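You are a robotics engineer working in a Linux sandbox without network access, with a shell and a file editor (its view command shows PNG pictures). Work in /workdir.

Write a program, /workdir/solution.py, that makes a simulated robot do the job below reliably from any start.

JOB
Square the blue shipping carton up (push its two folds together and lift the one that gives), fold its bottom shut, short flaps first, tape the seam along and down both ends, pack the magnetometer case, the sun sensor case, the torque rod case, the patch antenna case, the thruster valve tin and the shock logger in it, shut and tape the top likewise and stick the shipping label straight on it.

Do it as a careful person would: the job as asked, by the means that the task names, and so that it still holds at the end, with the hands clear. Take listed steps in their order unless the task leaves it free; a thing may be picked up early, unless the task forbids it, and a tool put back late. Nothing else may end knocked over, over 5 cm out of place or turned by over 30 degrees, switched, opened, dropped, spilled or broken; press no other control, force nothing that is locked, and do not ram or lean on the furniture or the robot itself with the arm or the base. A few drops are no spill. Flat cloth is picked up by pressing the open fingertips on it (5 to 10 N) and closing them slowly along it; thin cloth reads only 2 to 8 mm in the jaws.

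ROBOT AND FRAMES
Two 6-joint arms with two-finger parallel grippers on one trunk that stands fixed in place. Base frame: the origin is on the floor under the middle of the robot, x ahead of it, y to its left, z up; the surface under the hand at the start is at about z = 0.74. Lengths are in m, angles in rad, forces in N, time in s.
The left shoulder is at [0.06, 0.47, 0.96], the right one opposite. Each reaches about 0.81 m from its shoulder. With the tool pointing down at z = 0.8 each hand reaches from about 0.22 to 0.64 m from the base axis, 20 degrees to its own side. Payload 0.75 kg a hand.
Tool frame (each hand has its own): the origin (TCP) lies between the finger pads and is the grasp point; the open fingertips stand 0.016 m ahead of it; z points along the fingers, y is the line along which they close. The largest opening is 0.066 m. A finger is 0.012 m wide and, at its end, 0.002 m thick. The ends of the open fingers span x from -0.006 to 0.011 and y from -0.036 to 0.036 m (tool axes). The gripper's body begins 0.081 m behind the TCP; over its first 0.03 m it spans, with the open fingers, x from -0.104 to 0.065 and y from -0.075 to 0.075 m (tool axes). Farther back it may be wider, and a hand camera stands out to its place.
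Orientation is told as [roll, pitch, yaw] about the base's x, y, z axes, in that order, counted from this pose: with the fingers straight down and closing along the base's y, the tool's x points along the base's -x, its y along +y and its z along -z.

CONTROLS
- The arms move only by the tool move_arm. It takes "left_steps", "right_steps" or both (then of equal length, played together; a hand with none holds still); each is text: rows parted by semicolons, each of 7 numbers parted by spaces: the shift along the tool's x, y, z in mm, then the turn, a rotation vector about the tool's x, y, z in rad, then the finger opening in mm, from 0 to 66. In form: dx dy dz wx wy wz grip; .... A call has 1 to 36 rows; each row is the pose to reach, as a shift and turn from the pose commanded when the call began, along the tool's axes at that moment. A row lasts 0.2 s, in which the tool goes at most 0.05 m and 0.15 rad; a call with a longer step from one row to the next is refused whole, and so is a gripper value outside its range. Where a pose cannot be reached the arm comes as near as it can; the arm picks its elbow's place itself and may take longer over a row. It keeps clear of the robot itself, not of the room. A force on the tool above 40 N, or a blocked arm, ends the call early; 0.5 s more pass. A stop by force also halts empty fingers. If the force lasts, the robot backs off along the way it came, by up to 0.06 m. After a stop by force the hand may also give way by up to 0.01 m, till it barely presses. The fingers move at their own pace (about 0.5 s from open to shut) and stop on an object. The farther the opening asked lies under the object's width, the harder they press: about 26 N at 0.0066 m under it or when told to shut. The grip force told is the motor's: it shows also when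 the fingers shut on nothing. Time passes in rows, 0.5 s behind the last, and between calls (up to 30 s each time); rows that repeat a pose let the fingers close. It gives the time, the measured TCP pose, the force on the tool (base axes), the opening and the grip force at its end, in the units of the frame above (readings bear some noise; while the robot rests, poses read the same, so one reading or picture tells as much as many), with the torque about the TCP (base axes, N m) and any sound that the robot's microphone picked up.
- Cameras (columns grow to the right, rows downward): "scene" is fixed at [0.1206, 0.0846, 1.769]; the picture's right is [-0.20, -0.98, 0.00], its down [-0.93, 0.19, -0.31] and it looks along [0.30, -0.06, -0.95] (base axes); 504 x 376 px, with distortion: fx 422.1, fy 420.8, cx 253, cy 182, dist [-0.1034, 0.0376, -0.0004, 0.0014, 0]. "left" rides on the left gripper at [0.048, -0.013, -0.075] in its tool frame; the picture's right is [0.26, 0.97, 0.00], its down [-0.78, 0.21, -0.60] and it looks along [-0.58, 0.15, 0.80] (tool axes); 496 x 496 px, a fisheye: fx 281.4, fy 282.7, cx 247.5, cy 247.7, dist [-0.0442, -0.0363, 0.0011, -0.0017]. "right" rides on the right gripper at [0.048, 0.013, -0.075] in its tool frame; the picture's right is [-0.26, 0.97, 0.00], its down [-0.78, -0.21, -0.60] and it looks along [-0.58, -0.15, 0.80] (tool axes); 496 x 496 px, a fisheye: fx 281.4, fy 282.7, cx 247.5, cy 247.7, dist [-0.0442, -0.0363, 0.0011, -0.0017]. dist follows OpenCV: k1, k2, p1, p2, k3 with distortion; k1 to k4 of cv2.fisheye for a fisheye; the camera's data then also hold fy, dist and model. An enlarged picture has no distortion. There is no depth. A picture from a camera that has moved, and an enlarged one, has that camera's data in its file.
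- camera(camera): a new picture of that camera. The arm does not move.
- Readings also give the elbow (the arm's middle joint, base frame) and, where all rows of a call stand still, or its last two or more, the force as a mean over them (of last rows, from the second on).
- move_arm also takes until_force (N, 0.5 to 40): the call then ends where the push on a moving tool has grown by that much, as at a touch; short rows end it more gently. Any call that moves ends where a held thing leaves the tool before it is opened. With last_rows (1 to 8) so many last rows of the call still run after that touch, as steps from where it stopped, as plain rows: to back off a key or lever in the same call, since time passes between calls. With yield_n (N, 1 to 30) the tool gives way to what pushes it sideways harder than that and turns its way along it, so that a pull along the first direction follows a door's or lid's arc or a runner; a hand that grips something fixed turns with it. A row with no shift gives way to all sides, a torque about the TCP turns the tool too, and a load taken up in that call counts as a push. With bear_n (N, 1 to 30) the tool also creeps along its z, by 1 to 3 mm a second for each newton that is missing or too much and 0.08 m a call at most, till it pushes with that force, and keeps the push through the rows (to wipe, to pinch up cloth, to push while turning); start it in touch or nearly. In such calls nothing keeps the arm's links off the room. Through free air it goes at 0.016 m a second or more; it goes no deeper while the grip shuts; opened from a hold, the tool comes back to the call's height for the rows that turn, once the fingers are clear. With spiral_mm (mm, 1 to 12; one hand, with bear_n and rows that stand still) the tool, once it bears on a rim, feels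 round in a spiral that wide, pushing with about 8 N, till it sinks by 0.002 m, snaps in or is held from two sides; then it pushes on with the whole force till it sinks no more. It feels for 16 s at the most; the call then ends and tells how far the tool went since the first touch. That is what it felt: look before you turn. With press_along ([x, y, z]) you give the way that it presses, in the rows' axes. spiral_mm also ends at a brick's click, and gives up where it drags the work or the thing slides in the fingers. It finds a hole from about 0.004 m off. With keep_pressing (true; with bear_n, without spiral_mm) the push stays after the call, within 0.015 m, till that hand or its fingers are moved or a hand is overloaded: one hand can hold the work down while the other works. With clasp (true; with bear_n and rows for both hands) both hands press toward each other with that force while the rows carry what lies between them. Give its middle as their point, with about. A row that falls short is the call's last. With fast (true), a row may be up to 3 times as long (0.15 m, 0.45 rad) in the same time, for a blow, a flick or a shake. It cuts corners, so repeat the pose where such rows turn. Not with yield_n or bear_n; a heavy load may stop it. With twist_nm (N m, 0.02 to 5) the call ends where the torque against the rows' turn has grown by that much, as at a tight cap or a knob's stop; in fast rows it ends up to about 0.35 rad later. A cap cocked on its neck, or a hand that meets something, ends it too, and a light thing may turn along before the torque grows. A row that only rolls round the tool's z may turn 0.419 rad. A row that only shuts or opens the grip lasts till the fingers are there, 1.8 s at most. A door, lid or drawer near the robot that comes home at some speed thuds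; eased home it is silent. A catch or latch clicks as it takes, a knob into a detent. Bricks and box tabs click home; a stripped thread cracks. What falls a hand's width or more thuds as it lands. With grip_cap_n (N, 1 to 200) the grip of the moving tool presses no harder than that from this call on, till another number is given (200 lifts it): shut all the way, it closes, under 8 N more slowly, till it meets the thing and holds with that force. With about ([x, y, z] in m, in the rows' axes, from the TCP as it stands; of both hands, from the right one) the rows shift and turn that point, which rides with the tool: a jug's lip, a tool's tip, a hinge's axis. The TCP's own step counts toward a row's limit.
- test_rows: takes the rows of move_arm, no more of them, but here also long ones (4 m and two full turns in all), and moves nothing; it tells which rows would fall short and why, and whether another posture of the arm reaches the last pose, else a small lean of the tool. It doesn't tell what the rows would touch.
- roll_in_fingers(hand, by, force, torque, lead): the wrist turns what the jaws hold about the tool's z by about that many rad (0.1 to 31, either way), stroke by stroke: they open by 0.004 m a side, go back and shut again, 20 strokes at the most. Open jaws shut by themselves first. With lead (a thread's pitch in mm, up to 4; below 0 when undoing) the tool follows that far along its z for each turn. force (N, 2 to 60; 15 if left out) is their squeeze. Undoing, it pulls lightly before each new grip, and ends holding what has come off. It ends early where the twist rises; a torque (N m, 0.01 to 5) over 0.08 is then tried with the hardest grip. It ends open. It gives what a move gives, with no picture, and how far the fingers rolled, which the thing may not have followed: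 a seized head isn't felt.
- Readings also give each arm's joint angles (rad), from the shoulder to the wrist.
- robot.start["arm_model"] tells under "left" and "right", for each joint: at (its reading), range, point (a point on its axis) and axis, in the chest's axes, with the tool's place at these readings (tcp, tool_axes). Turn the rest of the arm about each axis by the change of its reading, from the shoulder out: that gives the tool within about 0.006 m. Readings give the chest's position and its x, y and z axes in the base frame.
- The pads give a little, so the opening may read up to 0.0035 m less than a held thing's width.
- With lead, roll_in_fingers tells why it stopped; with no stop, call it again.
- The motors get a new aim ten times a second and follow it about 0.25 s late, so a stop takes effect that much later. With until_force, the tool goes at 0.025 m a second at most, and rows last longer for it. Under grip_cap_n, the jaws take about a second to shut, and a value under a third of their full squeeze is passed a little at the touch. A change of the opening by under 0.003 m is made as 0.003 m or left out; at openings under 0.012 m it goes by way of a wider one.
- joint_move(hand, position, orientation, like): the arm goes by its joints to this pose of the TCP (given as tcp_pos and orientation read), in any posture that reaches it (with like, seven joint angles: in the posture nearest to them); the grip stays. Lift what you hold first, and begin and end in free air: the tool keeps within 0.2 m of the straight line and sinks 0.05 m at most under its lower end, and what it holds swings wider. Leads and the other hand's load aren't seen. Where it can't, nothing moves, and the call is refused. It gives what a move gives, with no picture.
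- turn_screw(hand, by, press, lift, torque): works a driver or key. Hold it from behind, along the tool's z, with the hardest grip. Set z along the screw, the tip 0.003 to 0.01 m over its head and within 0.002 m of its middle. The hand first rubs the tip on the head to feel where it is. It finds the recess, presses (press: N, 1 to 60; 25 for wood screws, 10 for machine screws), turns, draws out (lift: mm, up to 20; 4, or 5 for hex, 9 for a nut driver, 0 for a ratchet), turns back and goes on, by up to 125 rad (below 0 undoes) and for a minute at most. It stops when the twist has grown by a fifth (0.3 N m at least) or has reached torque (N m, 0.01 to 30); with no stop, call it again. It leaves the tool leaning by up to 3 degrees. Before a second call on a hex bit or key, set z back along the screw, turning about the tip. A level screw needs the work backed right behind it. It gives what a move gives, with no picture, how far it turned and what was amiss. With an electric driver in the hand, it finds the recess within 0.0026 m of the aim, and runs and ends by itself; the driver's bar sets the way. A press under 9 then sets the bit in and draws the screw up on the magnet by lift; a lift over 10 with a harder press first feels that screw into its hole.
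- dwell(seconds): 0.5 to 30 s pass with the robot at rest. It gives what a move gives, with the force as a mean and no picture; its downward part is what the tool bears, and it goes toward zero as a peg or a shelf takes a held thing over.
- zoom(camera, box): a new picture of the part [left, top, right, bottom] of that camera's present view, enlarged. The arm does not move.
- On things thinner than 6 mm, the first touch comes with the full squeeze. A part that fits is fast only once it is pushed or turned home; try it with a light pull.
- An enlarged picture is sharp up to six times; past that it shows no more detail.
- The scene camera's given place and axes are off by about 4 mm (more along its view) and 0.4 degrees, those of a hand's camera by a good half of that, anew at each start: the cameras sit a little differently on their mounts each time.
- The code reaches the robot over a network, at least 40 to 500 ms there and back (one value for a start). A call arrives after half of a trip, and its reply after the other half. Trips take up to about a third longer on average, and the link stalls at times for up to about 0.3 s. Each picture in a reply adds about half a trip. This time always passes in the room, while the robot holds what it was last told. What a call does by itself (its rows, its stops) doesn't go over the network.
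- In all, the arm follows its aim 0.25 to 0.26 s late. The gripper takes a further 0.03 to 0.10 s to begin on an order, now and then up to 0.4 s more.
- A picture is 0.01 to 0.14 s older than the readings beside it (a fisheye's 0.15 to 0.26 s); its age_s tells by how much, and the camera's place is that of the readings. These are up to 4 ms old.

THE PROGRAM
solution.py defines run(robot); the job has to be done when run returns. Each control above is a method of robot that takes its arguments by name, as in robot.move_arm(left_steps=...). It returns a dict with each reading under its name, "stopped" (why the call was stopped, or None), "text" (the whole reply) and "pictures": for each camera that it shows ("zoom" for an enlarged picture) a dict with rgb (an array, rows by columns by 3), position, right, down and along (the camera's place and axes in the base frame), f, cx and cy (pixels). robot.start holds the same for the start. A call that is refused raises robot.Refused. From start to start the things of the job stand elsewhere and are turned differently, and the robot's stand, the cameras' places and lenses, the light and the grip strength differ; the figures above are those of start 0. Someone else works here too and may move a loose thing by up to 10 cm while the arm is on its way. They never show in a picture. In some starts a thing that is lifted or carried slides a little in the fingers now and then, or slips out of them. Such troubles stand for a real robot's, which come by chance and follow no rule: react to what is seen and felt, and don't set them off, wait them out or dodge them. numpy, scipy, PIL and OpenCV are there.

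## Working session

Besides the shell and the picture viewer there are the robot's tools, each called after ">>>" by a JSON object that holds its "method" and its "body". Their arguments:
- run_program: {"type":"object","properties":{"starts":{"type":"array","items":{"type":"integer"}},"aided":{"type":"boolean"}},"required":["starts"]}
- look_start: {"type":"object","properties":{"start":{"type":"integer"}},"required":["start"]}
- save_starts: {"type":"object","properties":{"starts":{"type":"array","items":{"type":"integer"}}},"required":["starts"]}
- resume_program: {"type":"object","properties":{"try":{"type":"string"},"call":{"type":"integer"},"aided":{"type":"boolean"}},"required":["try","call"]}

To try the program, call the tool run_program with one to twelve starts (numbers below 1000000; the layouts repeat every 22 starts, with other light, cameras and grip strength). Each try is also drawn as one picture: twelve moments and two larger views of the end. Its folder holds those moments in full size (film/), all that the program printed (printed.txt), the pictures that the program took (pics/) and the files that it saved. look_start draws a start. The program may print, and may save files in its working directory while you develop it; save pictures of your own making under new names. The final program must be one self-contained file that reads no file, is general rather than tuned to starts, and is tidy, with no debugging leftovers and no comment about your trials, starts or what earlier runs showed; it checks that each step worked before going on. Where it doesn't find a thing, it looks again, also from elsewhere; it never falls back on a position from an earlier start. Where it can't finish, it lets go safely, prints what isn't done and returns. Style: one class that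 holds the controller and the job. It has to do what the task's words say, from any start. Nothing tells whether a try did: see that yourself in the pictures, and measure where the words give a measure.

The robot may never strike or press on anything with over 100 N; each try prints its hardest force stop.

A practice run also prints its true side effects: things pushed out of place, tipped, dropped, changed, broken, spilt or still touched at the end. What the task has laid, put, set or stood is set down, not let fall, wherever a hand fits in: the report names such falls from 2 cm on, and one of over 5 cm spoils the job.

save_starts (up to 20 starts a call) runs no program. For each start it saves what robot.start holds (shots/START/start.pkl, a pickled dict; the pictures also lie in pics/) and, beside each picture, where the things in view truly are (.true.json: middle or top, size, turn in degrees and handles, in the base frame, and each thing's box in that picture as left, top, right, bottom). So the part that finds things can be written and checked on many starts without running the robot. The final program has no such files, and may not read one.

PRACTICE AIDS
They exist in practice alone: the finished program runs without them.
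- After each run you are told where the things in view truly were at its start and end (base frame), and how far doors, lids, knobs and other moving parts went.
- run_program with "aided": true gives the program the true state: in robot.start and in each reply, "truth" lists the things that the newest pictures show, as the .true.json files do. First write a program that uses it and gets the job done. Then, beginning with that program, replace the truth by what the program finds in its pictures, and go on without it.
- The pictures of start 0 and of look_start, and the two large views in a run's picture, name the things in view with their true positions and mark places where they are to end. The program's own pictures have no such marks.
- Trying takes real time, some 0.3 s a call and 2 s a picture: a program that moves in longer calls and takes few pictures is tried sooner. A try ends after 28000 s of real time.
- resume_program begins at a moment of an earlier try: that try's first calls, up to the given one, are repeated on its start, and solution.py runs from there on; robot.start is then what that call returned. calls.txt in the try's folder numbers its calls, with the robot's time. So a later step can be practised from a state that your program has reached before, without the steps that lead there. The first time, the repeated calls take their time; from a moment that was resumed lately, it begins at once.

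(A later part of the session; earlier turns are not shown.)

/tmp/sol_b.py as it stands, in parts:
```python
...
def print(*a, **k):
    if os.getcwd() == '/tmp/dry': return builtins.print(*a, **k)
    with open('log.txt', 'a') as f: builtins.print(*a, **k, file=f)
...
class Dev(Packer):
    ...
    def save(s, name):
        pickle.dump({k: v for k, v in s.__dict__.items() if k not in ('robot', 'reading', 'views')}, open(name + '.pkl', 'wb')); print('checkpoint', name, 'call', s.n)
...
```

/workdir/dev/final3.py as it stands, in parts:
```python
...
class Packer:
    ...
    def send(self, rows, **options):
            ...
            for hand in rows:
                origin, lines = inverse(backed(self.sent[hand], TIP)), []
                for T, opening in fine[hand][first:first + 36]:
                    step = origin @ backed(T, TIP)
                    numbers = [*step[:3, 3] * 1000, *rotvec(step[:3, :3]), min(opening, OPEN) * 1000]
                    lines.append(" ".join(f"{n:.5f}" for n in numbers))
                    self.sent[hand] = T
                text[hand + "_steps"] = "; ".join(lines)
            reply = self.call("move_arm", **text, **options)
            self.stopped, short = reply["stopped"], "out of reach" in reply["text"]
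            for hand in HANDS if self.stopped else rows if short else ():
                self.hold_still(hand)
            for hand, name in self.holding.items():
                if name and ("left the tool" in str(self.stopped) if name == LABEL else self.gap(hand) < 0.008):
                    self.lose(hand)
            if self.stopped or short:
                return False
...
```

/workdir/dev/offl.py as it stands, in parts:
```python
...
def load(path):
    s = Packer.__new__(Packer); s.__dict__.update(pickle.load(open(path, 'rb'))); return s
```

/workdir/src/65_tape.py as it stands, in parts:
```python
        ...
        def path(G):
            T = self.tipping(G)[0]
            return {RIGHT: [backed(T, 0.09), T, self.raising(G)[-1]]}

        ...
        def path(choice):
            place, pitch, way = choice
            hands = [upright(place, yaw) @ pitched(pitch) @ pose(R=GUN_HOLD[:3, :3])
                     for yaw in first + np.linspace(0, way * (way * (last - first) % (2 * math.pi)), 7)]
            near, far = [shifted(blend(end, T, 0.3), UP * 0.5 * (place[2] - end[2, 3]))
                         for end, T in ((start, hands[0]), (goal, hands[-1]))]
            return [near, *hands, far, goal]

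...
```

```bash
cd /workdir; cat src/60_flaps.py | sed -n 30,121p; sed -n 1,62p src/50_square.py; grep -n "def check_place" -A34 src/40_seeing.py | cut -d- -f2-; sed -n 162,182p src/55_carry.py; grep -n "def approach" -A24 src/*.py | cut -d- -f3-; grep -n "^STANDING\|^LYING\|^ENOUGH" -A1 src/0*.py
```

```text
            for hand in HANDS:
                leans[hand], q = self.easiest("fold the short flaps", (0, -12, 12, -24),
                                              lambda lean: {hand: self.short_flap_path(hand, self.where(CARTON), lean)},
                                              CARTON, opening=0.06)
                goals[hand] = q[hand], 0.06
            return goals

        def push(angles, share, out=0.0, speed=0.06):
            paths = {hand: [] for hand in HANDS}
            for hand, angle in itertools.product(HANDS, angles):
                H, onward = self.at_short_flap(hand, self.where(CARTON), angle, leans[hand], out)
                paths[hand].append(self.pressing(hand, H, onward * share * np.interp(angle, (0, 120, 136), (0, 5, 9))))
            return self.move(paths, speed)

        for seconds in (15, 30, 30):
            self.approach(CARTON, plan)
            if push(range(0, 137, 8), 1):
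                self.call("dwell", seconds=seconds)
            push(range(128, 70, -12), 0.3)
            out = self.where(CARTON)[:3, 0] * 0.012
            self.move({hand: [shifted(self.at(hand), out * side + UP * up) for up in (0.006, 0.09)]
                       for hand, side in SIDES}, 0.08)
            self.forget(FOLDS, value=np.radians((90, 0, 85, 0, 85)))
            self.park(*HANDS)
            self.see_carton((0, 85, 0, 85), (0, 55, 0, 55), (0, 0, 0, 0))
            if self.short_flaps_shut():
                return
        raise Failed("the short flaps don't stay shut")

    def at_long_flap(self, hand, T, angle, lean, out=0.0, along=0.03):
        """Shut fingers on the long flap that is the hand's own, and the way in which that flap gives."""
        inward = vec(0, 1 if hand == LEFT else -1, 0)
        radial, onward = [inward * math.sin(a) + UP * math.cos(a) for a in (rad(angle), rad(angle + 90))]
        tip = (vec(along, 0, HINGE[0]) - inward * (WIDTH + CARD) / 2 + radial * np.interp(angle, (0, 90), (0.065, 0.05))
               - onward * (0.004 + out))
        H = pointing(tip, inward, np.interp(angle, (0, 90), (40, 30)), x=(1, 0, 0)) @ pitched(-lean)
        return T @ H, T[:3, :3] @ onward

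    def straddle(self, T):
        """The left hand with a finger on each long flap, near their left ends."""
        return T @ pointing(vec(0.06, 0, TOP + 0.003), vec(-1, 0, 0), 40, x=(1, 0, 0))

    def beside_seam(self, T, choice):
        """The left hand on its own long flap, out of the tape gun's way."""
        along, turn = choice
        toward = heading(SQUARE + rad(turn))
        return T @ pointing(vec(along, -0.062, TOP + 0.003), toward, 40, x=toward)

    def long_flap_search(self, hand, T):
        """The choices, their paths and the opening with which a hand may fold its long flap."""
        def path(lean):
            poses = [self.at_long_flap(hand, T, *at)[0] for at in ((0, lean, 0.035), (45, lean), (90, lean))]
            return {hand: poses + [self.straddle(T) if hand == LEFT else shifted(poses[-1], -0.1 * T[:3, 0])]}

        return (25, 15, 35) if hand == LEFT else (0, -15, 15), path, 0

    def fold_long_flaps(self):
        """Fold both long flaps together, and leave the left hand holding them down."""
        leans = {}

        def plan():
            goals = {}
            for hand in HANDS:
                choices, path, _ = self.long_flap_search(hand, self.where(CARTON))
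                leans[hand], q = self.easiest("fold the long flaps", choices, path, CARTON, opening=0)
                goals[hand] = q[hand], 0
            return goals

        def pushing(hand, angle, force, along=0.03):
            H, onward = self.at_long_flap(hand, T, angle, leans[hand], along=along)
            return self.pressing(hand, H, onward * force)

        self.approach(CARTON, plan)
        T = self.where(CARTON)
        folding = {hand: [pushing(hand, angle, angle / 15) for angle in range(0, 91, 6)] for hand in HANDS}
        if not self.move(folding, 0.06):
            raise Failed("the long flaps don't fold")
        self.move({RIGHT: [pushing(RIGHT, 90, 4, along) for along in (-0.076, -0.07)]}, 0.05)
        first, turning = self.at_long_flap(LEFT, T, 90, leans[LEFT])[0], []
        for t in np.linspace(0.1, 1, 10):
            H = blend(first, self.straddle(T), t)
            H = shifted(H, UP * OPEN / 2 * t * abs(H[2, 1]))
            turning.append((self.pressing(LEFT, H, -UP * (6 + 10 * t)), OPEN * t))
        self.move({LEFT: turning}, 0.05)
        self.move({RIGHT: shifted(self.at(RIGHT), UP * 0.08 + T[:3, 1] * 0.04)})
        self.forget(FOLDS, STANDING, np.radians([90] * 5))
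        self.park(RIGHT)
        self.see_carton([90] * 4, (48, 90, 48, 90))
        if self.flaps()[::2].min() < 80:
            raise Failed("the long flaps aren't shut")
        if apart(T, self.where(CARTON))[1] > rad(7) and rehearse(RIGHT, self.stroke(self.where(CARTON)))[0] < 0.4:
            raise Failed("the carton has turned away")

    # ------------------------------------------------------------ squaring up

    def shear(self):
        """The angle between the carton's walls: 0 when it is flat."""
        return self.state[PART[FOLDS]][0]

    def lying(self):
        """Of the carton on its side: the middle of the wall on the table, and the way along it to the left."""
        T = self.where(CARTON)
        return vec(*(T[:2, 3] + T[:2, 0] * WIDTH / 2 * math.cos(self.shear())), TABLE), T[:3, 0]

    def sheared(self, degrees, drift=0):
        """The pose and the folds' angles of the carton on its side, opened by so much and pushed to the right."""
        foot, u = self.lying()
        middle = foot + UP * CARD - u * drift + WIDTH / 2 * (UP * math.sin(rad(degrees)) - u * math.cos(rad(degrees)))
        return facing(middle, np.cross(UP, u), x=u), (degrees, 0, 0, 0, 0)

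    def see_lying(self):
        """Measure where the carton lies and how far it has opened. Near square, only a side view tells that."""
        self.see_guesses([self.sheared(degrees) for degrees in (math.degrees(self.shear()), 60, 40, 20, 2, 90)], LYING)
        if self.shear() > rad(75) and self.look_from_above(LEFT, self.where(CARTON)[:3, 3], 0.3, (0.7, -0.4)):
            self.expect_carton(*self.sheared(math.degrees(self.shear())), LYING)
            self.see(CARTON, LEFT, 0.03)
            self.park(LEFT)

    def square_up(self):
        """Open the flat carton. It gives only to a push at the height of its creases, so a few heights are tried."""
        self.see_lying()
        for heights in ((0, 0), (-0.001, -0.0015), (0.001, 0.0015), (-0.001, 0.0015), (0.001, -0.0015)) * 2:
            for _ in range(3):
                if self.shear() > rad(12) or self.room_to_open(self.where(CARTON)) or not self.slide_flat():
                    break
            if self.shear() < rad(12):
                self.lift_fold(heights)
            if self.shear() > rad(12):
                self.overbend()
            if self.shear() > rad(84):
                return
        raise Failed("the carton doesn't stay square")

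    def room_to_open(self, T):
        """Tells whether the flat carton, at a pose, would be clear of the robot's stand and have its folds in reach."""
        actual = self.where(CARTON)
        self.expect(CARTON, T)
        try:
            return corners(self.boxes(CARTON))[..., 0].min() > 0.18 and self.to_folds((0, 0)) and self.to_folds()
        except Failed:
            return False
        finally:
            self.expect(CARTON, actual)

    def slide_flat(self):
        """Slide the flat carton by the fingertips to a place where it can be opened. Tells whether there is one."""
        T, boxes = self.where(CARTON), self.boxes(CARTON)
        others = balls_round(self.surroundings(CARTON, "table", "platform"))
        spots = [facing((x, y, T[2, 3]), (-1, 0, 0), x=(0, 1, 0))
                 for x in (0.36, 0.39, 0.34, 0.43) for y in (-0.07, -0.03, -0.11, 0.01, -0.15)]
        clear = (spot for spot in spots
                 if all(clearance(others, placed(blend(T, spot, t) @ inverse(T), boxes)) > 0 for t in (0.5, 0.75, 1)))
        goal, paths = next(filter(self.room_to_open, clear), None), {}

215:    def check_place(self, name, surely=False):
        """Make sure of where a thing is, which someone may have moved. Tells whether it is where it was.

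        Unless it has to be sure, a thing behind the carton is left to be looked at by the hand that takes it.
        """
        T = self.where(name)
        self.loosen(name, 0.005, 0.05)
        excused = name in (*ITEMS, GUN) and not surely and self.screens(CARTON, T[:3, 3])
        if name in self.fallen or not (self.see(name, SCENE, 0.012) or excused):
            self.find(name, around(T[:3, 3], 0.25 if name == GUN and GUN in self.fallen else 0.15))
        return not self.has_moved(name, T)

    def expect_carton(self, T, folds, spread=STANDING):
        """Guess at the carton's pose and its folds' angles. Flaps that have never been folded stand quite straight."""
        straight = np.r_[False, np.abs(folds[1:]) < 15]
        self.expect(CARTON, T, 0.02, 0.1)
        self.forget(FOLDS, np.where(straight, 0.02, spread), np.where(straight, 0, np.radians(folds)))

    def see_guesses(self, guesses, spread=STANDING):
        """Find the carton by the best of some guesses at its pose and at the angles of its shear and upper flaps."""
        fits = []
        for search in (0, 0.15, 0.3):
            view = self.view(SCENE, [T[:3, 3] for T, _ in guesses], max(0.24, search + 0.09))
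            for T, folds in guesses:
                self.expect_carton(T, folds, spread)
                if search:
                    self.seek(CARTON, [(view, around(T[:3, 3], search))])
                fits.append((*self.fit(CARTON, view, 0.01 if search else 0.025), self.base[CARTON]))
                if fits[-1][0] > 0.78:
                    break
            share, self.state, self.doubt, self.base[CARTON] = max(fits, key=lambda fit: fit[0])
            if share > 0.7:
                return
        self.check_place(CARTON)

        back = 0.035 if narrow else 0.06
        self.approach(CARTON, plan)
        steps = course(way["goal"])
        self.move(beside(steps[0], 0.008), 0.06)
        self.move(holding(steps[:1]), 0.025)
        self.set_grip(dict.fromkeys(HANDS, narrow))
        if self.move(holding(steps[1:-1]), 0.08):
            self.move(holding(steps[-1:]), 0.02, rest=1)
        else:
            self.move({hand: shifted(self.aim(hand), -UP * lift) for hand in HANDS}, 0.03)
        self.set_grip(dict.fromkeys(HANDS, wide))
        self.move({hand: [backed(self.at(hand), gap) for gap in (0.003, back)] for hand in HANDS}, 0.05)
        self.expect(CARTON, steps[-1])
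        self.park(*HANDS)
        between = [blend(steps[0], steps[-1], t) for t in (0.7, 0.3)]
        poses = steps[-1], steps[0], *[resting_on(T, end) for T in between for end in (steps[-1], steps[0])]
        if squeeze and self.lower_flaps:
            up = self.upper_side(steps[-1])
            poses = [T for T in poses if round(T[2, 2]) == up] or poses
        self.see_guesses([(T, (90, *self.flaps())) for T in poses])
        return way["rating"]
src/40_seeing.py:315:    def approach(self, name, plan):
        """Bring hands near a thing, as plan() gives their joint angles and openings, and see that it is still there."""
        for _ in range(4):
            goals = plan()
            for hand, (q, opening) in goals.items():
                self.travel(hand, q, opening)
            before = self.where(name)
            self.loosen(name, 0.004, 0.03)
            seen = [self.see(name, hand, 0.01) for hand in goals]
            if (any(seen) or self.see(name, SCENE, 0.01)) and not self.has_moved(name, before):
                return
            self.park(*goals)
            self.check_place(name, surely=True)
        raise Failed(f"the {name} isn't where it was seen")

    def has_moved(self, name, before, by=0.014):
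        return name in self.fallen or np.dot(apart(before, self.where(name)), (1, 0.05)) > by
```

```bash
cd /workdir; python3 - <<'E'
import glob,os
from PIL import Image, ImageDraw
def num(f): return int(os.path.basename(f).split('_')[0])
a=[f for f in sorted(glob.glob('runs/163_start235/pics/*_zoom.png'),key=num) if 110<=num(f)<=147][:16]
b=[f for f in sorted(glob.glob('runs/163_start238/pics/*_zoom.png'),key=num)][-40:]
b=b[:24]
W=Image.new('RGB',(8*200,5*190))
for i,f in enumerate(a+[None]*(16-len(a))+b):
    if f:
        im=Image.open(f).convert('RGB').resize((200,190)); ImageDraw.Draw(im).text((3,3),str(num(f)),fill=(255,255,0)); W.paste(im,((i%8)*200,(i//8)*190))
W.save('/tmp/a.png')
E
sed -n 95,150p runs/163_start235/calls.txt | tr '\n' ';' | sed 's/move_arm/m/g'; echo; sed -n 520,624p runs/163_start238/calls.txt | tr '\n' ';' | sed 's/move_arm/m/g'
```

```text
95 196.8 s m;96 197.6 s m;97 198.7 s dwell;98 198.8 s zoom;99 200.0 s dwell;100 200.2 s zoom;101 201.5 s m;102 203.1 s m;103 204.3 s m;104 212.2 s m;105 213.4 s m;106 214.6 s m;107 216.6 s m;108 224.2 s m;109 231.8 s m;110 231.9 s zoom;111 232.5 s zoom;112 232.9 s zoom;113 233.4 s zoom;114 233.7 s zoom;115 234.2 s zoom;116 234.4 s zoom;117 234.9 s zoom;118 235.1 s zoom;119 235.7 s zoom;120 235.9 s zoom;121 236.4 s zoom;122 236.6 s zoom;123 236.9 s zoom;124 237.4 s zoom;125 237.6 s zoom;126 238.2 s zoom;127 238.4 s zoom;128 239.0 s zoom;129 239.2 s zoom;130 239.8 s zoom;131 240.0 s zoom;132 240.6 s zoom;133 240.8 s zoom;134 241.4 s zoom;135 241.6 s zoom;136 241.9 s zoom;137 242.2 s zoom;138 242.5 s zoom;139 242.8 s zoom;140 243.0 s zoom;141 243.3 s zoom;142 243.6 s zoom;143 249.6 s m;144 250.7 s dwell;145 250.8 s zoom;146 252.1 s dwell;147 252.2 s zoom;148 253.5 s m;149 254.9 s dwell;150 255.0 s zoom;
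520 1242.4 s m;521 1244.7 s m;522 1251.3 s m;523 1252.8 s m;524 1255.6 s m;525 1261.0 s m;526 1261.2 s zoom;527 1261.5 s zoom;528 1268.5 s m;529 1275.7 s m;530 1276.9 s dwell;531 1277.1 s zoom;532 1278.5 s dwell;533 1278.7 s zoom;534 1280.6 s m;535 1281.7 s m;536 1283.2 s m;537 1285.9 s m;538 1287.2 s m;539 1288.9 s m;540 1291.0 s m;541 1297.2 s m;542 1304.3 s m;543 1304.5 s zoom;544 1310.9 s m;545 1315.7 s m;546 1316.9 s dwell;547 1317.0 s zoom;548 1318.4 s dwell;549 1318.6 s zoom;550 1323.6 s m;551 1324.6 s joint_move;552 1325.5 s joint_move;553 1327.0 s m;554 1329.4 s m;555 1335.9 s m;556 1337.5 s m;557 1340.4 s m;558 1345.6 s m;559 1345.8 s zoom;560 1346.2 s zoom;561 1353.4 s m;562 1361.1 s m;563 1362.3 s dwell;564 1362.5 s zoom;565 1363.9 s dwell;566 1364.0 s zoom;567 1366.1 s m;568 1367.2 s m;569 1368.7 s m;570 1371.4 s m;571 1372.6 s m;572 1374.1 s m;573 1376.2 s m;574 1382.4 s m;575 1389.7 s m;576 1390.1 s zoom;577 1396.7 s m;578 1401.3 s m;579 1402.5 s dwell;580 1402.7 s zoom;581 1404.1 s dwell;582 1404.3 s zoom;583 1409.5 s m;584 1410.5 s joint_move;585 1411.4 s joint_move;586 1412.9 s m;587 1415.2 s m;588 1421.9 s m;589 1423.5 s m;590 1426.4 s m;591 1431.7 s m;592 1431.9 s zoom;593 1432.2 s zoom;594 1440.0 s m;595 1447.1 s m;596 1448.3 s dwell;597 1448.5 s zoom;598 1449.8 s dwell;599 1450.1 s zoom;600 1452.0 s m;601 1453.2 s m;602 1454.7 s m;603 1457.4 s m;604 1458.5 s m;605 1460.0 s m;606 1462.2 s m;607 1468.4 s m;608 1475.7 s m;609 1475.9 s zoom;610 1482.2 s m;611 1486.3 s m;612 1487.6 s dwell;613 1487.8 s zoom;614 1489.2 s dwell;615 1489.4 s zoom;616 1495.1 s m;617 1496.0 s joint_move;618 1497.0 s joint_move;619 1498.5 s m;620 1500.8 s m;621 1507.3 s m;622 1508.9 s m;623 1511.8 s m;624 1517.8 s m;
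```

View /tmp/a.png

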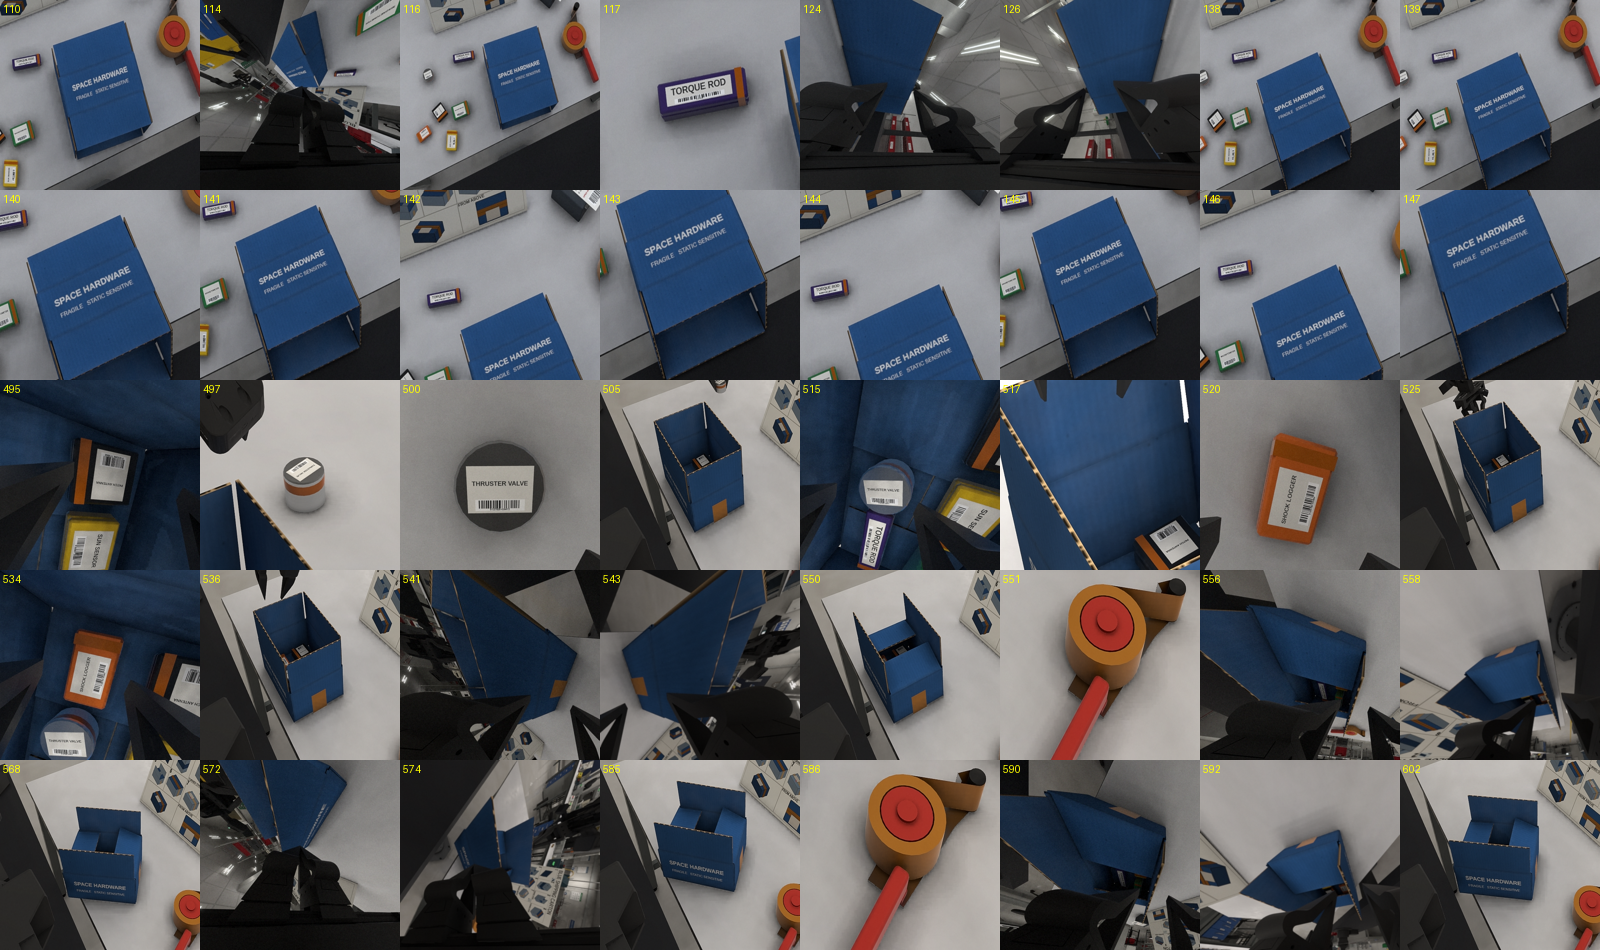

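```bash
cd /workdir; python3 - <<'E'
import glob,os,json,numpy as np
from PIL import Image, ImageDraw
def num(f): return int(os.path.basename(f).split('_')[0])
b=[f for f in sorted(glob.glob('runs/163_start238/pics/*_zoom.png'),key=num) if num(f)>=550]
for f in b:
    j=json.load(open(f[:-4]+'.json')); print(num(f), np.round(j['position'],3), np.round(j['along'],2))
sel=[f for f in b if num(f) in (568,572,574,585,602)]+[f for f in b if 603<num(f)<612]+glob.glob('runs/163_start238/film/*1256*')
W=Image.new('RGB',(4*400,2*400))
for i,f in enumerate(sel[:8]):
    im=Image.open(f).convert('RGB').resize((400,400)); ImageDraw.Draw(im).text((3,3),os.path.basename(f),fill=(255,255,0)); W.paste(im,((i%4)*400,(i//4)*400))
W.save('/tmp/a.png')
E
sed -n 490,530p runs/163_start238/calls.txt | tr '\n' ';' | sed 's/move_arm/m/g'; echo; grep -n "def expect(" -A14 src/40_seeing.py | cut -d- -f2-; grep -n "def loosen" -A10 src/40_seeing.py | cut -d- -f2-; grep -n "def resting_on" -A8 src/*.py | cut -d- -f3-;  grep -n "    def move(" -A48 src/30_motion.py | cut -d- -f2-; grep -n "joint_move" -B14 -A6 src/30_motion.py | cut -d- -f2-; grep -n "STANDING\b.*=\|LYING\b.*=" src/0*.py; for r in runs/16[0-2]_start* runs/15[4-9]_start*; do s=${r##*start}; [ $((s%22)) = 18 -o $((s%22)) = 15 ] && echo $r $(grep -h "^NOTE" $r/log.txt 2>/dev/null); done
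```

```text
550 [ 0.108 -0.723  1.461] [ 0.41  0.61 -0.68]
551 [ 0.108 -0.723  1.461] [ 0.41  0.61 -0.68]
556 [0.429 0.148 1.019] [ 0.15 -0.84 -0.52]
558 [ 0.255 -0.161  1.014] [ 0.15  0.83 -0.53]
568 [ 0.108 -0.723  1.461] [ 0.41  0.61 -0.68]
572 [0.369 0.055 0.963] [ 0.57 -0.71 -0.42]
574 [ 0.193 -0.24   0.986] [ 0.6   0.12 -0.79]
585 [ 0.108 -0.723  1.461] [ 0.41  0.61 -0.68]
586 [ 0.108 -0.723  1.461] [ 0.41  0.61 -0.68]
590 [0.322 0.046 1.021] [ 0.67 -0.53 -0.51]
592 [ 0.418 -0.293  1.018] [-0.45  0.69 -0.57]
602 [ 0.108 -0.723  1.461] [ 0.41  0.61 -0.68]
606 [0.369 0.058 0.966] [ 0.56 -0.72 -0.41]
608 [ 0.193 -0.239  0.986] [ 0.61  0.12 -0.78]
619 [ 0.108 -0.723  1.461] [ 0.41  0.61 -0.68]
620 [ 0.108 -0.723  1.461] [ 0.41  0.61 -0.68]
624 [0.319 0.049 1.021] [ 0.68 -0.53 -0.51]
626 [ 0.419 -0.288  1.016] [-0.46  0.68 -0.57]
636 [ 0.108 -0.723  1.461] [ 0.41  0.61 -0.68]
641 [0.37  0.056 0.965] [ 0.56 -0.72 -0.41]
643 [ 0.192 -0.24   0.985] [ 0.61  0.12 -0.79]
653 [ 0.108 -0.723  1.461] [ 0.41  0.61 -0.68]
654 [ 0.108 -0.723  1.461] [ 0.41  0.61 -0.68]
658 [0.322 0.05  1.023] [ 0.67 -0.54 -0.52]
660 [ 0.415 -0.287  1.016] [-0.45  0.69 -0.57]
671 [ 0.108 -0.723  1.461] [ 0.41  0.61 -0.68]
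675 [0.366 0.056 0.966] [ 0.57 -0.71 -0.42]
677 [ 0.193 -0.241  0.983] [ 0.61  0.12 -0.78]
490 1163.2 s m;491 1168.2 s m;492 1174.2 s m;493 1174.4 s zoom;494 1174.7 s zoom;495 1182.1 s m;496 1189.4 s m;497 1190.6 s dwell;498 1190.8 s zoom;499 1192.1 s dwell;500 1192.3 s zoom;501 1194.2 s m;502 1195.3 s m;503 1196.8 s m;504 1201.2 s m;505 1202.2 s m;506 1203.8 s m;507 1206.0 s m;508 1212.8 s m;509 1220.1 s m;510 1220.3 s zoom;511 1226.7 s m;512 1231.0 s m;513 1232.2 s dwell;514 1232.3 s zoom;515 1233.7 s dwell;516 1233.9 s zoom;517 1239.0 s m;518 1239.9 s joint_move;519 1240.8 s joint_move;520 1242.4 s m;521 1244.7 s m;522 1251.3 s m;523 1252.8 s m;524 1255.6 s m;525 1261.0 s m;526 1261.2 s zoom;527 1261.5 s zoom;528 1268.5 s m;529 1275.7 s m;530 1276.9 s dwell;
11:    def expect(self, name, T, shift=0.03, turn=0.3):
        """Take a thing to lie at about this pose, unsure only of its place and its turn on the level."""
        self.base[name] = T
        self.forget(name, vec(shift, shift, 5 * EXACT, EXACT, EXACT, EXACT if name == TIN else turn))

    def where(self, name, state=None):
        """A thing's pose, as the estimate has it."""
        change, T = (self.state if state is None else state)[PART[name]], self.base[name]
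        return shifted(turned(T, change[3:], T[:3, 3]), change[:3])

    def boxes(self, name, state=None, seen=False):
        """A thing's boxes, or those of them whose outline is looked for."""
        T = self.where(name, state)
        if name != CARTON:
            return placed(T, (OUTLINES if seen else SHAPES)[name])
259:    def loosen(self, name, shift=0.03, turn=0.3):
        """Allow that a thing has shifted and turned on the level."""
        T = self.where(name)
        self.expect(name, pose((*T[:2, 3], self.base[name][2, 3]), T[:3, :3]), shift, turn)

    def find_carton(self):
        """Find the flat carton and the board behind it. All else is not known yet, and counts as a low layer."""
        self.fixtures["clutter"] = box((0.7, 0, TABLE), (1, 2.4, 0.11))
        self.park(*sorted(HANDS, key=lambda hand: abs(self.at(hand)[1, 3]), reverse=True))
        whole = self.view(SCENE, corners(box((0.5, 0, TABLE), (0.75, 1, 0))))
        self.forget(FOLDS, [0.003] + [EXACT] * 4, (rad(2), 0, 0, 0, 0))
src/05_shapes.py:38:def resting_on(T, like):
    """A pose at the place and the turn on the level of one pose, and at the height and the tilt of another."""
    turn = T[:3, :3] @ like[:3, :3].T
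    yaw = math.atan2(turn[1, 0] - turn[0, 1], turn[0, 0] + turn[1, 1])
    return pose((*T[:2, 3], like[2, 3]), rot(UP * yaw) @ like[:3, :3])


def balls_round(boxes, radius=0.012):
    """Balls along the edges of boxes."""
116:    def move(self, paths, speed=0.15, rest=0, **options):
        """Lead one hand or both through key poses, each a pose or a pair of pose and opening."""
        keys = {}
        for hand, path in paths.items():
            keys[hand] = [(self.aim(hand), self.grip[hand])]
            for key in path if isinstance(path, list) else [path]:
                keys[hand].append(key if isinstance(key, tuple) else (key, keys[hand][-1][1]))
        rows = {hand: [(self.joints[hand], None)] for hand in paths}
        for i in range(len(keys[hand]) - 1):
            steps = np.array([apart(k[i][0], k[i + 1][0]) for k in keys.values()])
            parts = 1 + int((steps / (0.2 * speed, min(0.125, 1.2 * speed))).max())
            for part in range(parts):
                goals = {hand: self.joints_for(hand, blend(k[i][0], k[i + 1][0], (part + 1) / parts), rows[hand][-1][0])
                         for hand, k in keys.items()}
                shoulder = max(abs(q[1] - rows[hand][-1][0][1]) for hand, q in goals.items())
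                for hand, q in goals.items():
                    between = np.linspace(rows[hand][-1][0], q, 2 + int(shoulder / (0.4 * speed + 0.002)))
                    rows[hand] += [(q, keys[hand][i + 1][1]) for q in between[1:]]
        return self.send({hand: r[1:] + r[-1:] * rest for hand, r in rows.items()}, **options)

    def joints_for(self, hand, T, near):
        """What the joints have to read for the hand to be at a pose, or as near as it gets to one just out of reach."""
        T = shifted(T, unit(SHOULDER[hand] - backed(T, HAND)[:3, 3]) * np.clip(0.004 - spare_reach(hand, T), 0, 0.008))
        q = solve(hand, T, near + self.offsets(hand))
        if q is None:
            raise Failed(f"the {hand} hand can't reach {np.round(T[:3, 3], 2)}")
        return q - self.offsets(hand)

    def pressing(self, hand, T, force):
        """The aim that makes the soft arm push with a force while its fingertips are at a pose."""
        q = solve(hand, T, self.posture(hand))
        if q is None:
            return T
        _, points, axes = chain(hand, q)
        return forward(hand, q + COMPLIANCE * (np.cross(T[:3, 3] - points, force) * axes).sum(1))

    def set_grip(self, openings, **options):
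        return self.send({hand: [(self.joints[hand], g)] * 3 for hand, g in openings.items()}, **options)

    def hold(self, hand, name, hold):
        """Note that a hand, at a pose in a thing's frame, has taken that thing up."""
        self.holding[hand], self.holds[name] = name, hold
        self.held[hand] = [balls_round(placed(inverse(hold), SHAPES[name]))]
        self.taken_from.setdefault(name, self.where(name))
        del self.base[name]

    def lose(self, hand):
        """Note that what a hand held has slipped out, and break the step off."""
        name = self.holding[hand]
        R = Rotation.from_euler("xyz", self.reading[hand + "_orientation"]).as_matrix() @ FINGERS_DOWN
        return backed(pose(self.reading[hand + "_tcp_pos"], R), -TIP)

    def read_joints(self, hand):
        q = np.delete(self.reading[hand + "_joint angles"], 2) * JOINT_SIGN[hand]
        exact = solve(hand, self.read_pose(hand), q)
        return q if exact is None else exact

    def hold_still(self, hand):
        """Command the hand to stay where it is, so that the pose that further rows start from is known."""
        q = self.joints[hand] = self.read_joints(hand)
        self.side[hand] = np.zeros(6)
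        self.sent[hand] = forward(hand, q + drag(hand, q, self.side[hand], self.load[hand]))
        T = backed(self.sent[hand], TIP)
57:        self.call("joint_move", hand=hand, position=T[:3, 3].tolist(),
                  orientation=Rotation.from_matrix(T[:3, :3] @ FINGERS_DOWN).as_euler("xyz").tolist(),
                  like=np.insert(q * JOINT_SIGN[hand], 2, 0).tolist())

    def offsets(self, hand):
        """By how much the joints' true angles differ from their readings."""
        return self.state[PART["zero", hand]] + self.state[PART["play", hand]]
runs/160_start147 NOTE 0.35,0.00,91 NOTE 0.32,-0.12,143 NOTE 0.35,-0.00,91 NOTE 0.35,-0.13,143
runs/160_start216 NOTE 0.35,-0.00,90 NOTE 0.35,-0.15,138 NOTE 0.35,-0.00,91 NOTE 0.35,-0.13,142
runs/154_start191 NOTE 0.35,0.00,91 NOTE 0.32,-0.11,145 NOTE 0.35,0.00,92 NOTE 0.35,-0.13,145
runs/154_start194 NOTE 0.36,0.00,91 NOTE 0.35,-0.15,137 NOTE 0.35,-0.00,91 NOTE 0.35,-0.13,142
runs/155_start194
runs/156_start194
runs/159_start213
```

View /tmp/a.png

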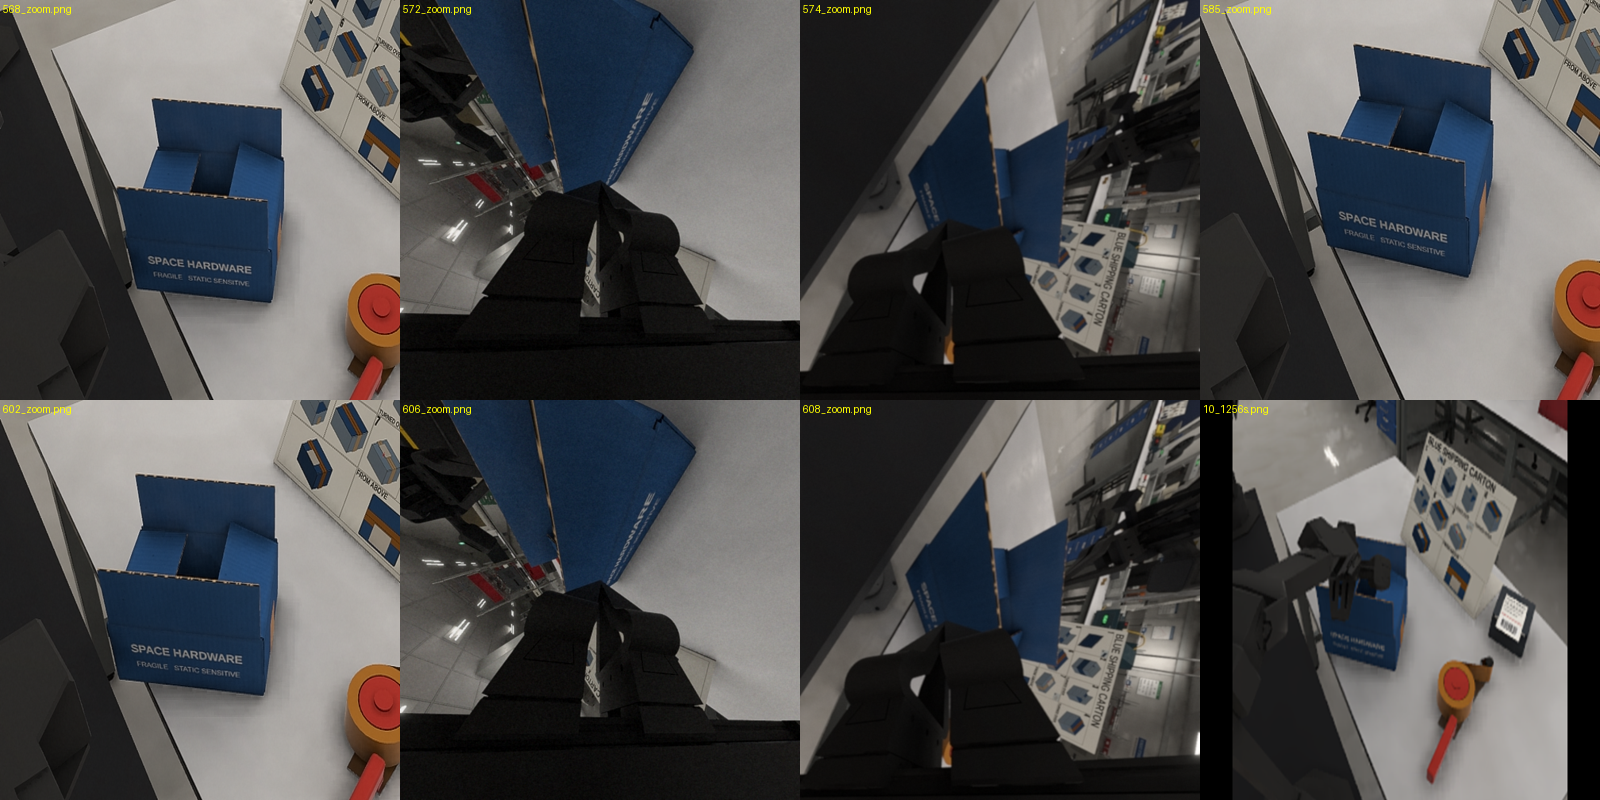

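```bash
cd /workdir; sed -n 1,29p src/60_flaps.py; grep -n "STANDING\|^ACROSS" src/0*.py; sed -n 1,22p src/30_motion.py; grep -n "def view" -A26 src/40_seeing.py | cut -d- -f2-; cat runs/163_start235/pics/138_zoom.json
```

```text
    # ------------------------------------------------------------ folding the flaps

    def flaps(self):
        """The upper flaps' angles in degrees: long, short, long, short."""
        return np.degrees(self.state[PART[FOLDS]][1:])

    def short_flaps_shut(self):
        return self.flaps()[1::2].min() > 76

    def at_short_flap(self, hand, T, angle, lean, out=0.0):
        """The inner finger of an open hand on the short flap on its side, and the way in which that flap gives."""
        inward = T[:3, 0] * (-1 if hand == LEFT else 1)
        along, onward = [inward * math.sin(a) + UP * math.cos(a) for a in (rad(angle), rad(angle + 90))]
        tip = T[:3, 3] - inward * (LENGTH + CARD) / 2 + UP * HINGE[1] + along * 0.05 - onward * (0.003 + out)
        H = pointing(tip, inward, np.interp(angle, (0, 70), (42, 33)), y=T[:3, 0])
        H = H @ pose((0, 0.03 if hand == LEFT else -0.03, 0), rot((0, rad(lean), 0)))
        return H, onward

    def short_flap_path(self, hand, T, lean):
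        return ([self.at_short_flap(hand, T, 0, lean, 0.035)[0]]
                + [self.at_short_flap(hand, T, angle, lean)[0] for angle in (0, 45, 90, 140)])

    def fold_short_flaps(self):
        """Push both short flaps in together, and hold them far past shut until they stay shut."""
        leans = {}

        def plan():
            goals = {}
src/05_shapes.py:90:ACROSS = [(x, y, yaw) for x, yaw in ((0, 90), (0.03, 90), (0, 105), (0, 75), (0.07, 90))

class Packer:
    """The controller and the job."""

    def __init__(self, robot):
        self.robot, self.reading, self.heard, self.stopped = robot, robot.start, [], None
        self.lenses = robot.start["pictures"]
        self.mounts = {hand: inverse(self.read_pose(hand)) @ camera_pose(self.lenses[hand]) for hand in HANDS}

        # The estimate, its covariance, and for each thing that lies about the pose from which its part is counted.
        self.state = np.zeros(sum(len(spread) for spread in SPREADS.values()))
        self.doubt = np.diag(np.concatenate(list(SPREADS.values())) ** 2)
        self.base = {}
        self.fixtures = {"platform": PLATFORM, "table": box((0.7, 0, TABLE - 0.1), (1.1, 2.4, 0.2))}
        self.edge, self.gun_place, self.lower_flaps, self.fallen = WORKTOP[0][0], None, 0, set()

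        # For each hand: its last command, the joint angles meant by that, and the way each joint last turned.
        self.sent, self.joints, self.side = {}, {}, {}
        self.parks = {hand: self.parking(hand, side) for hand, side in SIDES}
        self.grip, self.load = dict.fromkeys(HANDS, OPEN), dict.fromkeys(HANDS, NO_LOAD)

        # For each hand what it holds, by name and as balls; for each such thing the hand's pose on it, and its place.
57:    def view(self, camera, points=None, margin=0.03):
        """An enlarged picture that takes in these points, or all there is to see."""
        lens = self.lenses[camera]
        size = np.array(lens["rgb"].shape[1::-1])
        low, high = np.zeros(2), size - 1.0
        if camera != SCENE:
            self.call("dwell", seconds=0.5)
        if points is not None:
            T = camera_pose(lens) if camera == SCENE else self.at(camera) @ self.mounts[camera]
            p = apply(inverse(T), np.reshape(points, (-1, 3)))
            pixels = lens_pixels(lens, (p[:, None] + CORNERS * (margin, margin, 0)).reshape(-1, 3))
            middle, half = (pixels.min(0) + pixels.max(0)) / 2, np.maximum(np.ptp(pixels, axis=0) / 2, size / 14)
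            low, high = np.clip(middle - half, 0, size - 41), np.clip(middle + half, 40, size - 1)
        picture = self.call("zoom", camera=camera, box=[int(v) for v in (*low, *high)])["pictures"]["zoom"]
        view = dict(camera=camera, rgb=picture["rgb"], told=camera_pose(picture), f=picture["f"],
                    centre=vec(picture["cx"], picture["cy"]), joints=camera in HANDS and self.read_joints(camera))
        view["pose"] = self.true_camera(view, self.state)[0]
        body = {hand: arm_balls(hand, self.read_joints(hand) + self.offsets(hand), self.gap(hand), *self.held[hand])
                for hand in HANDS}
        if camera != SCENE:
            body[camera] = body[camera][:2 * len(FINGER)]
        balls = np.vstack(list(body.values()))
        cubes = np.concatenate([balls[:, None, :3], view["pose"][:3, :3].T * balls[:, 3, None, None]], axis=1)
        view["hidden"] = silhouette(view, cubes)
        return view

    def fit(self, name, view, reach, shown=0.35):
{"position": [0.1284, 0.1399, 2.1452], "right": [-0.369, -0.9294, 0.0], "down": [-0.9006, 0.3575, -0.2472], "along": [0.2297, -0.0912, -0.969], "f": 910.6, "cx": 209.6, "cy": 161.1, "age_s": 0.087}
```

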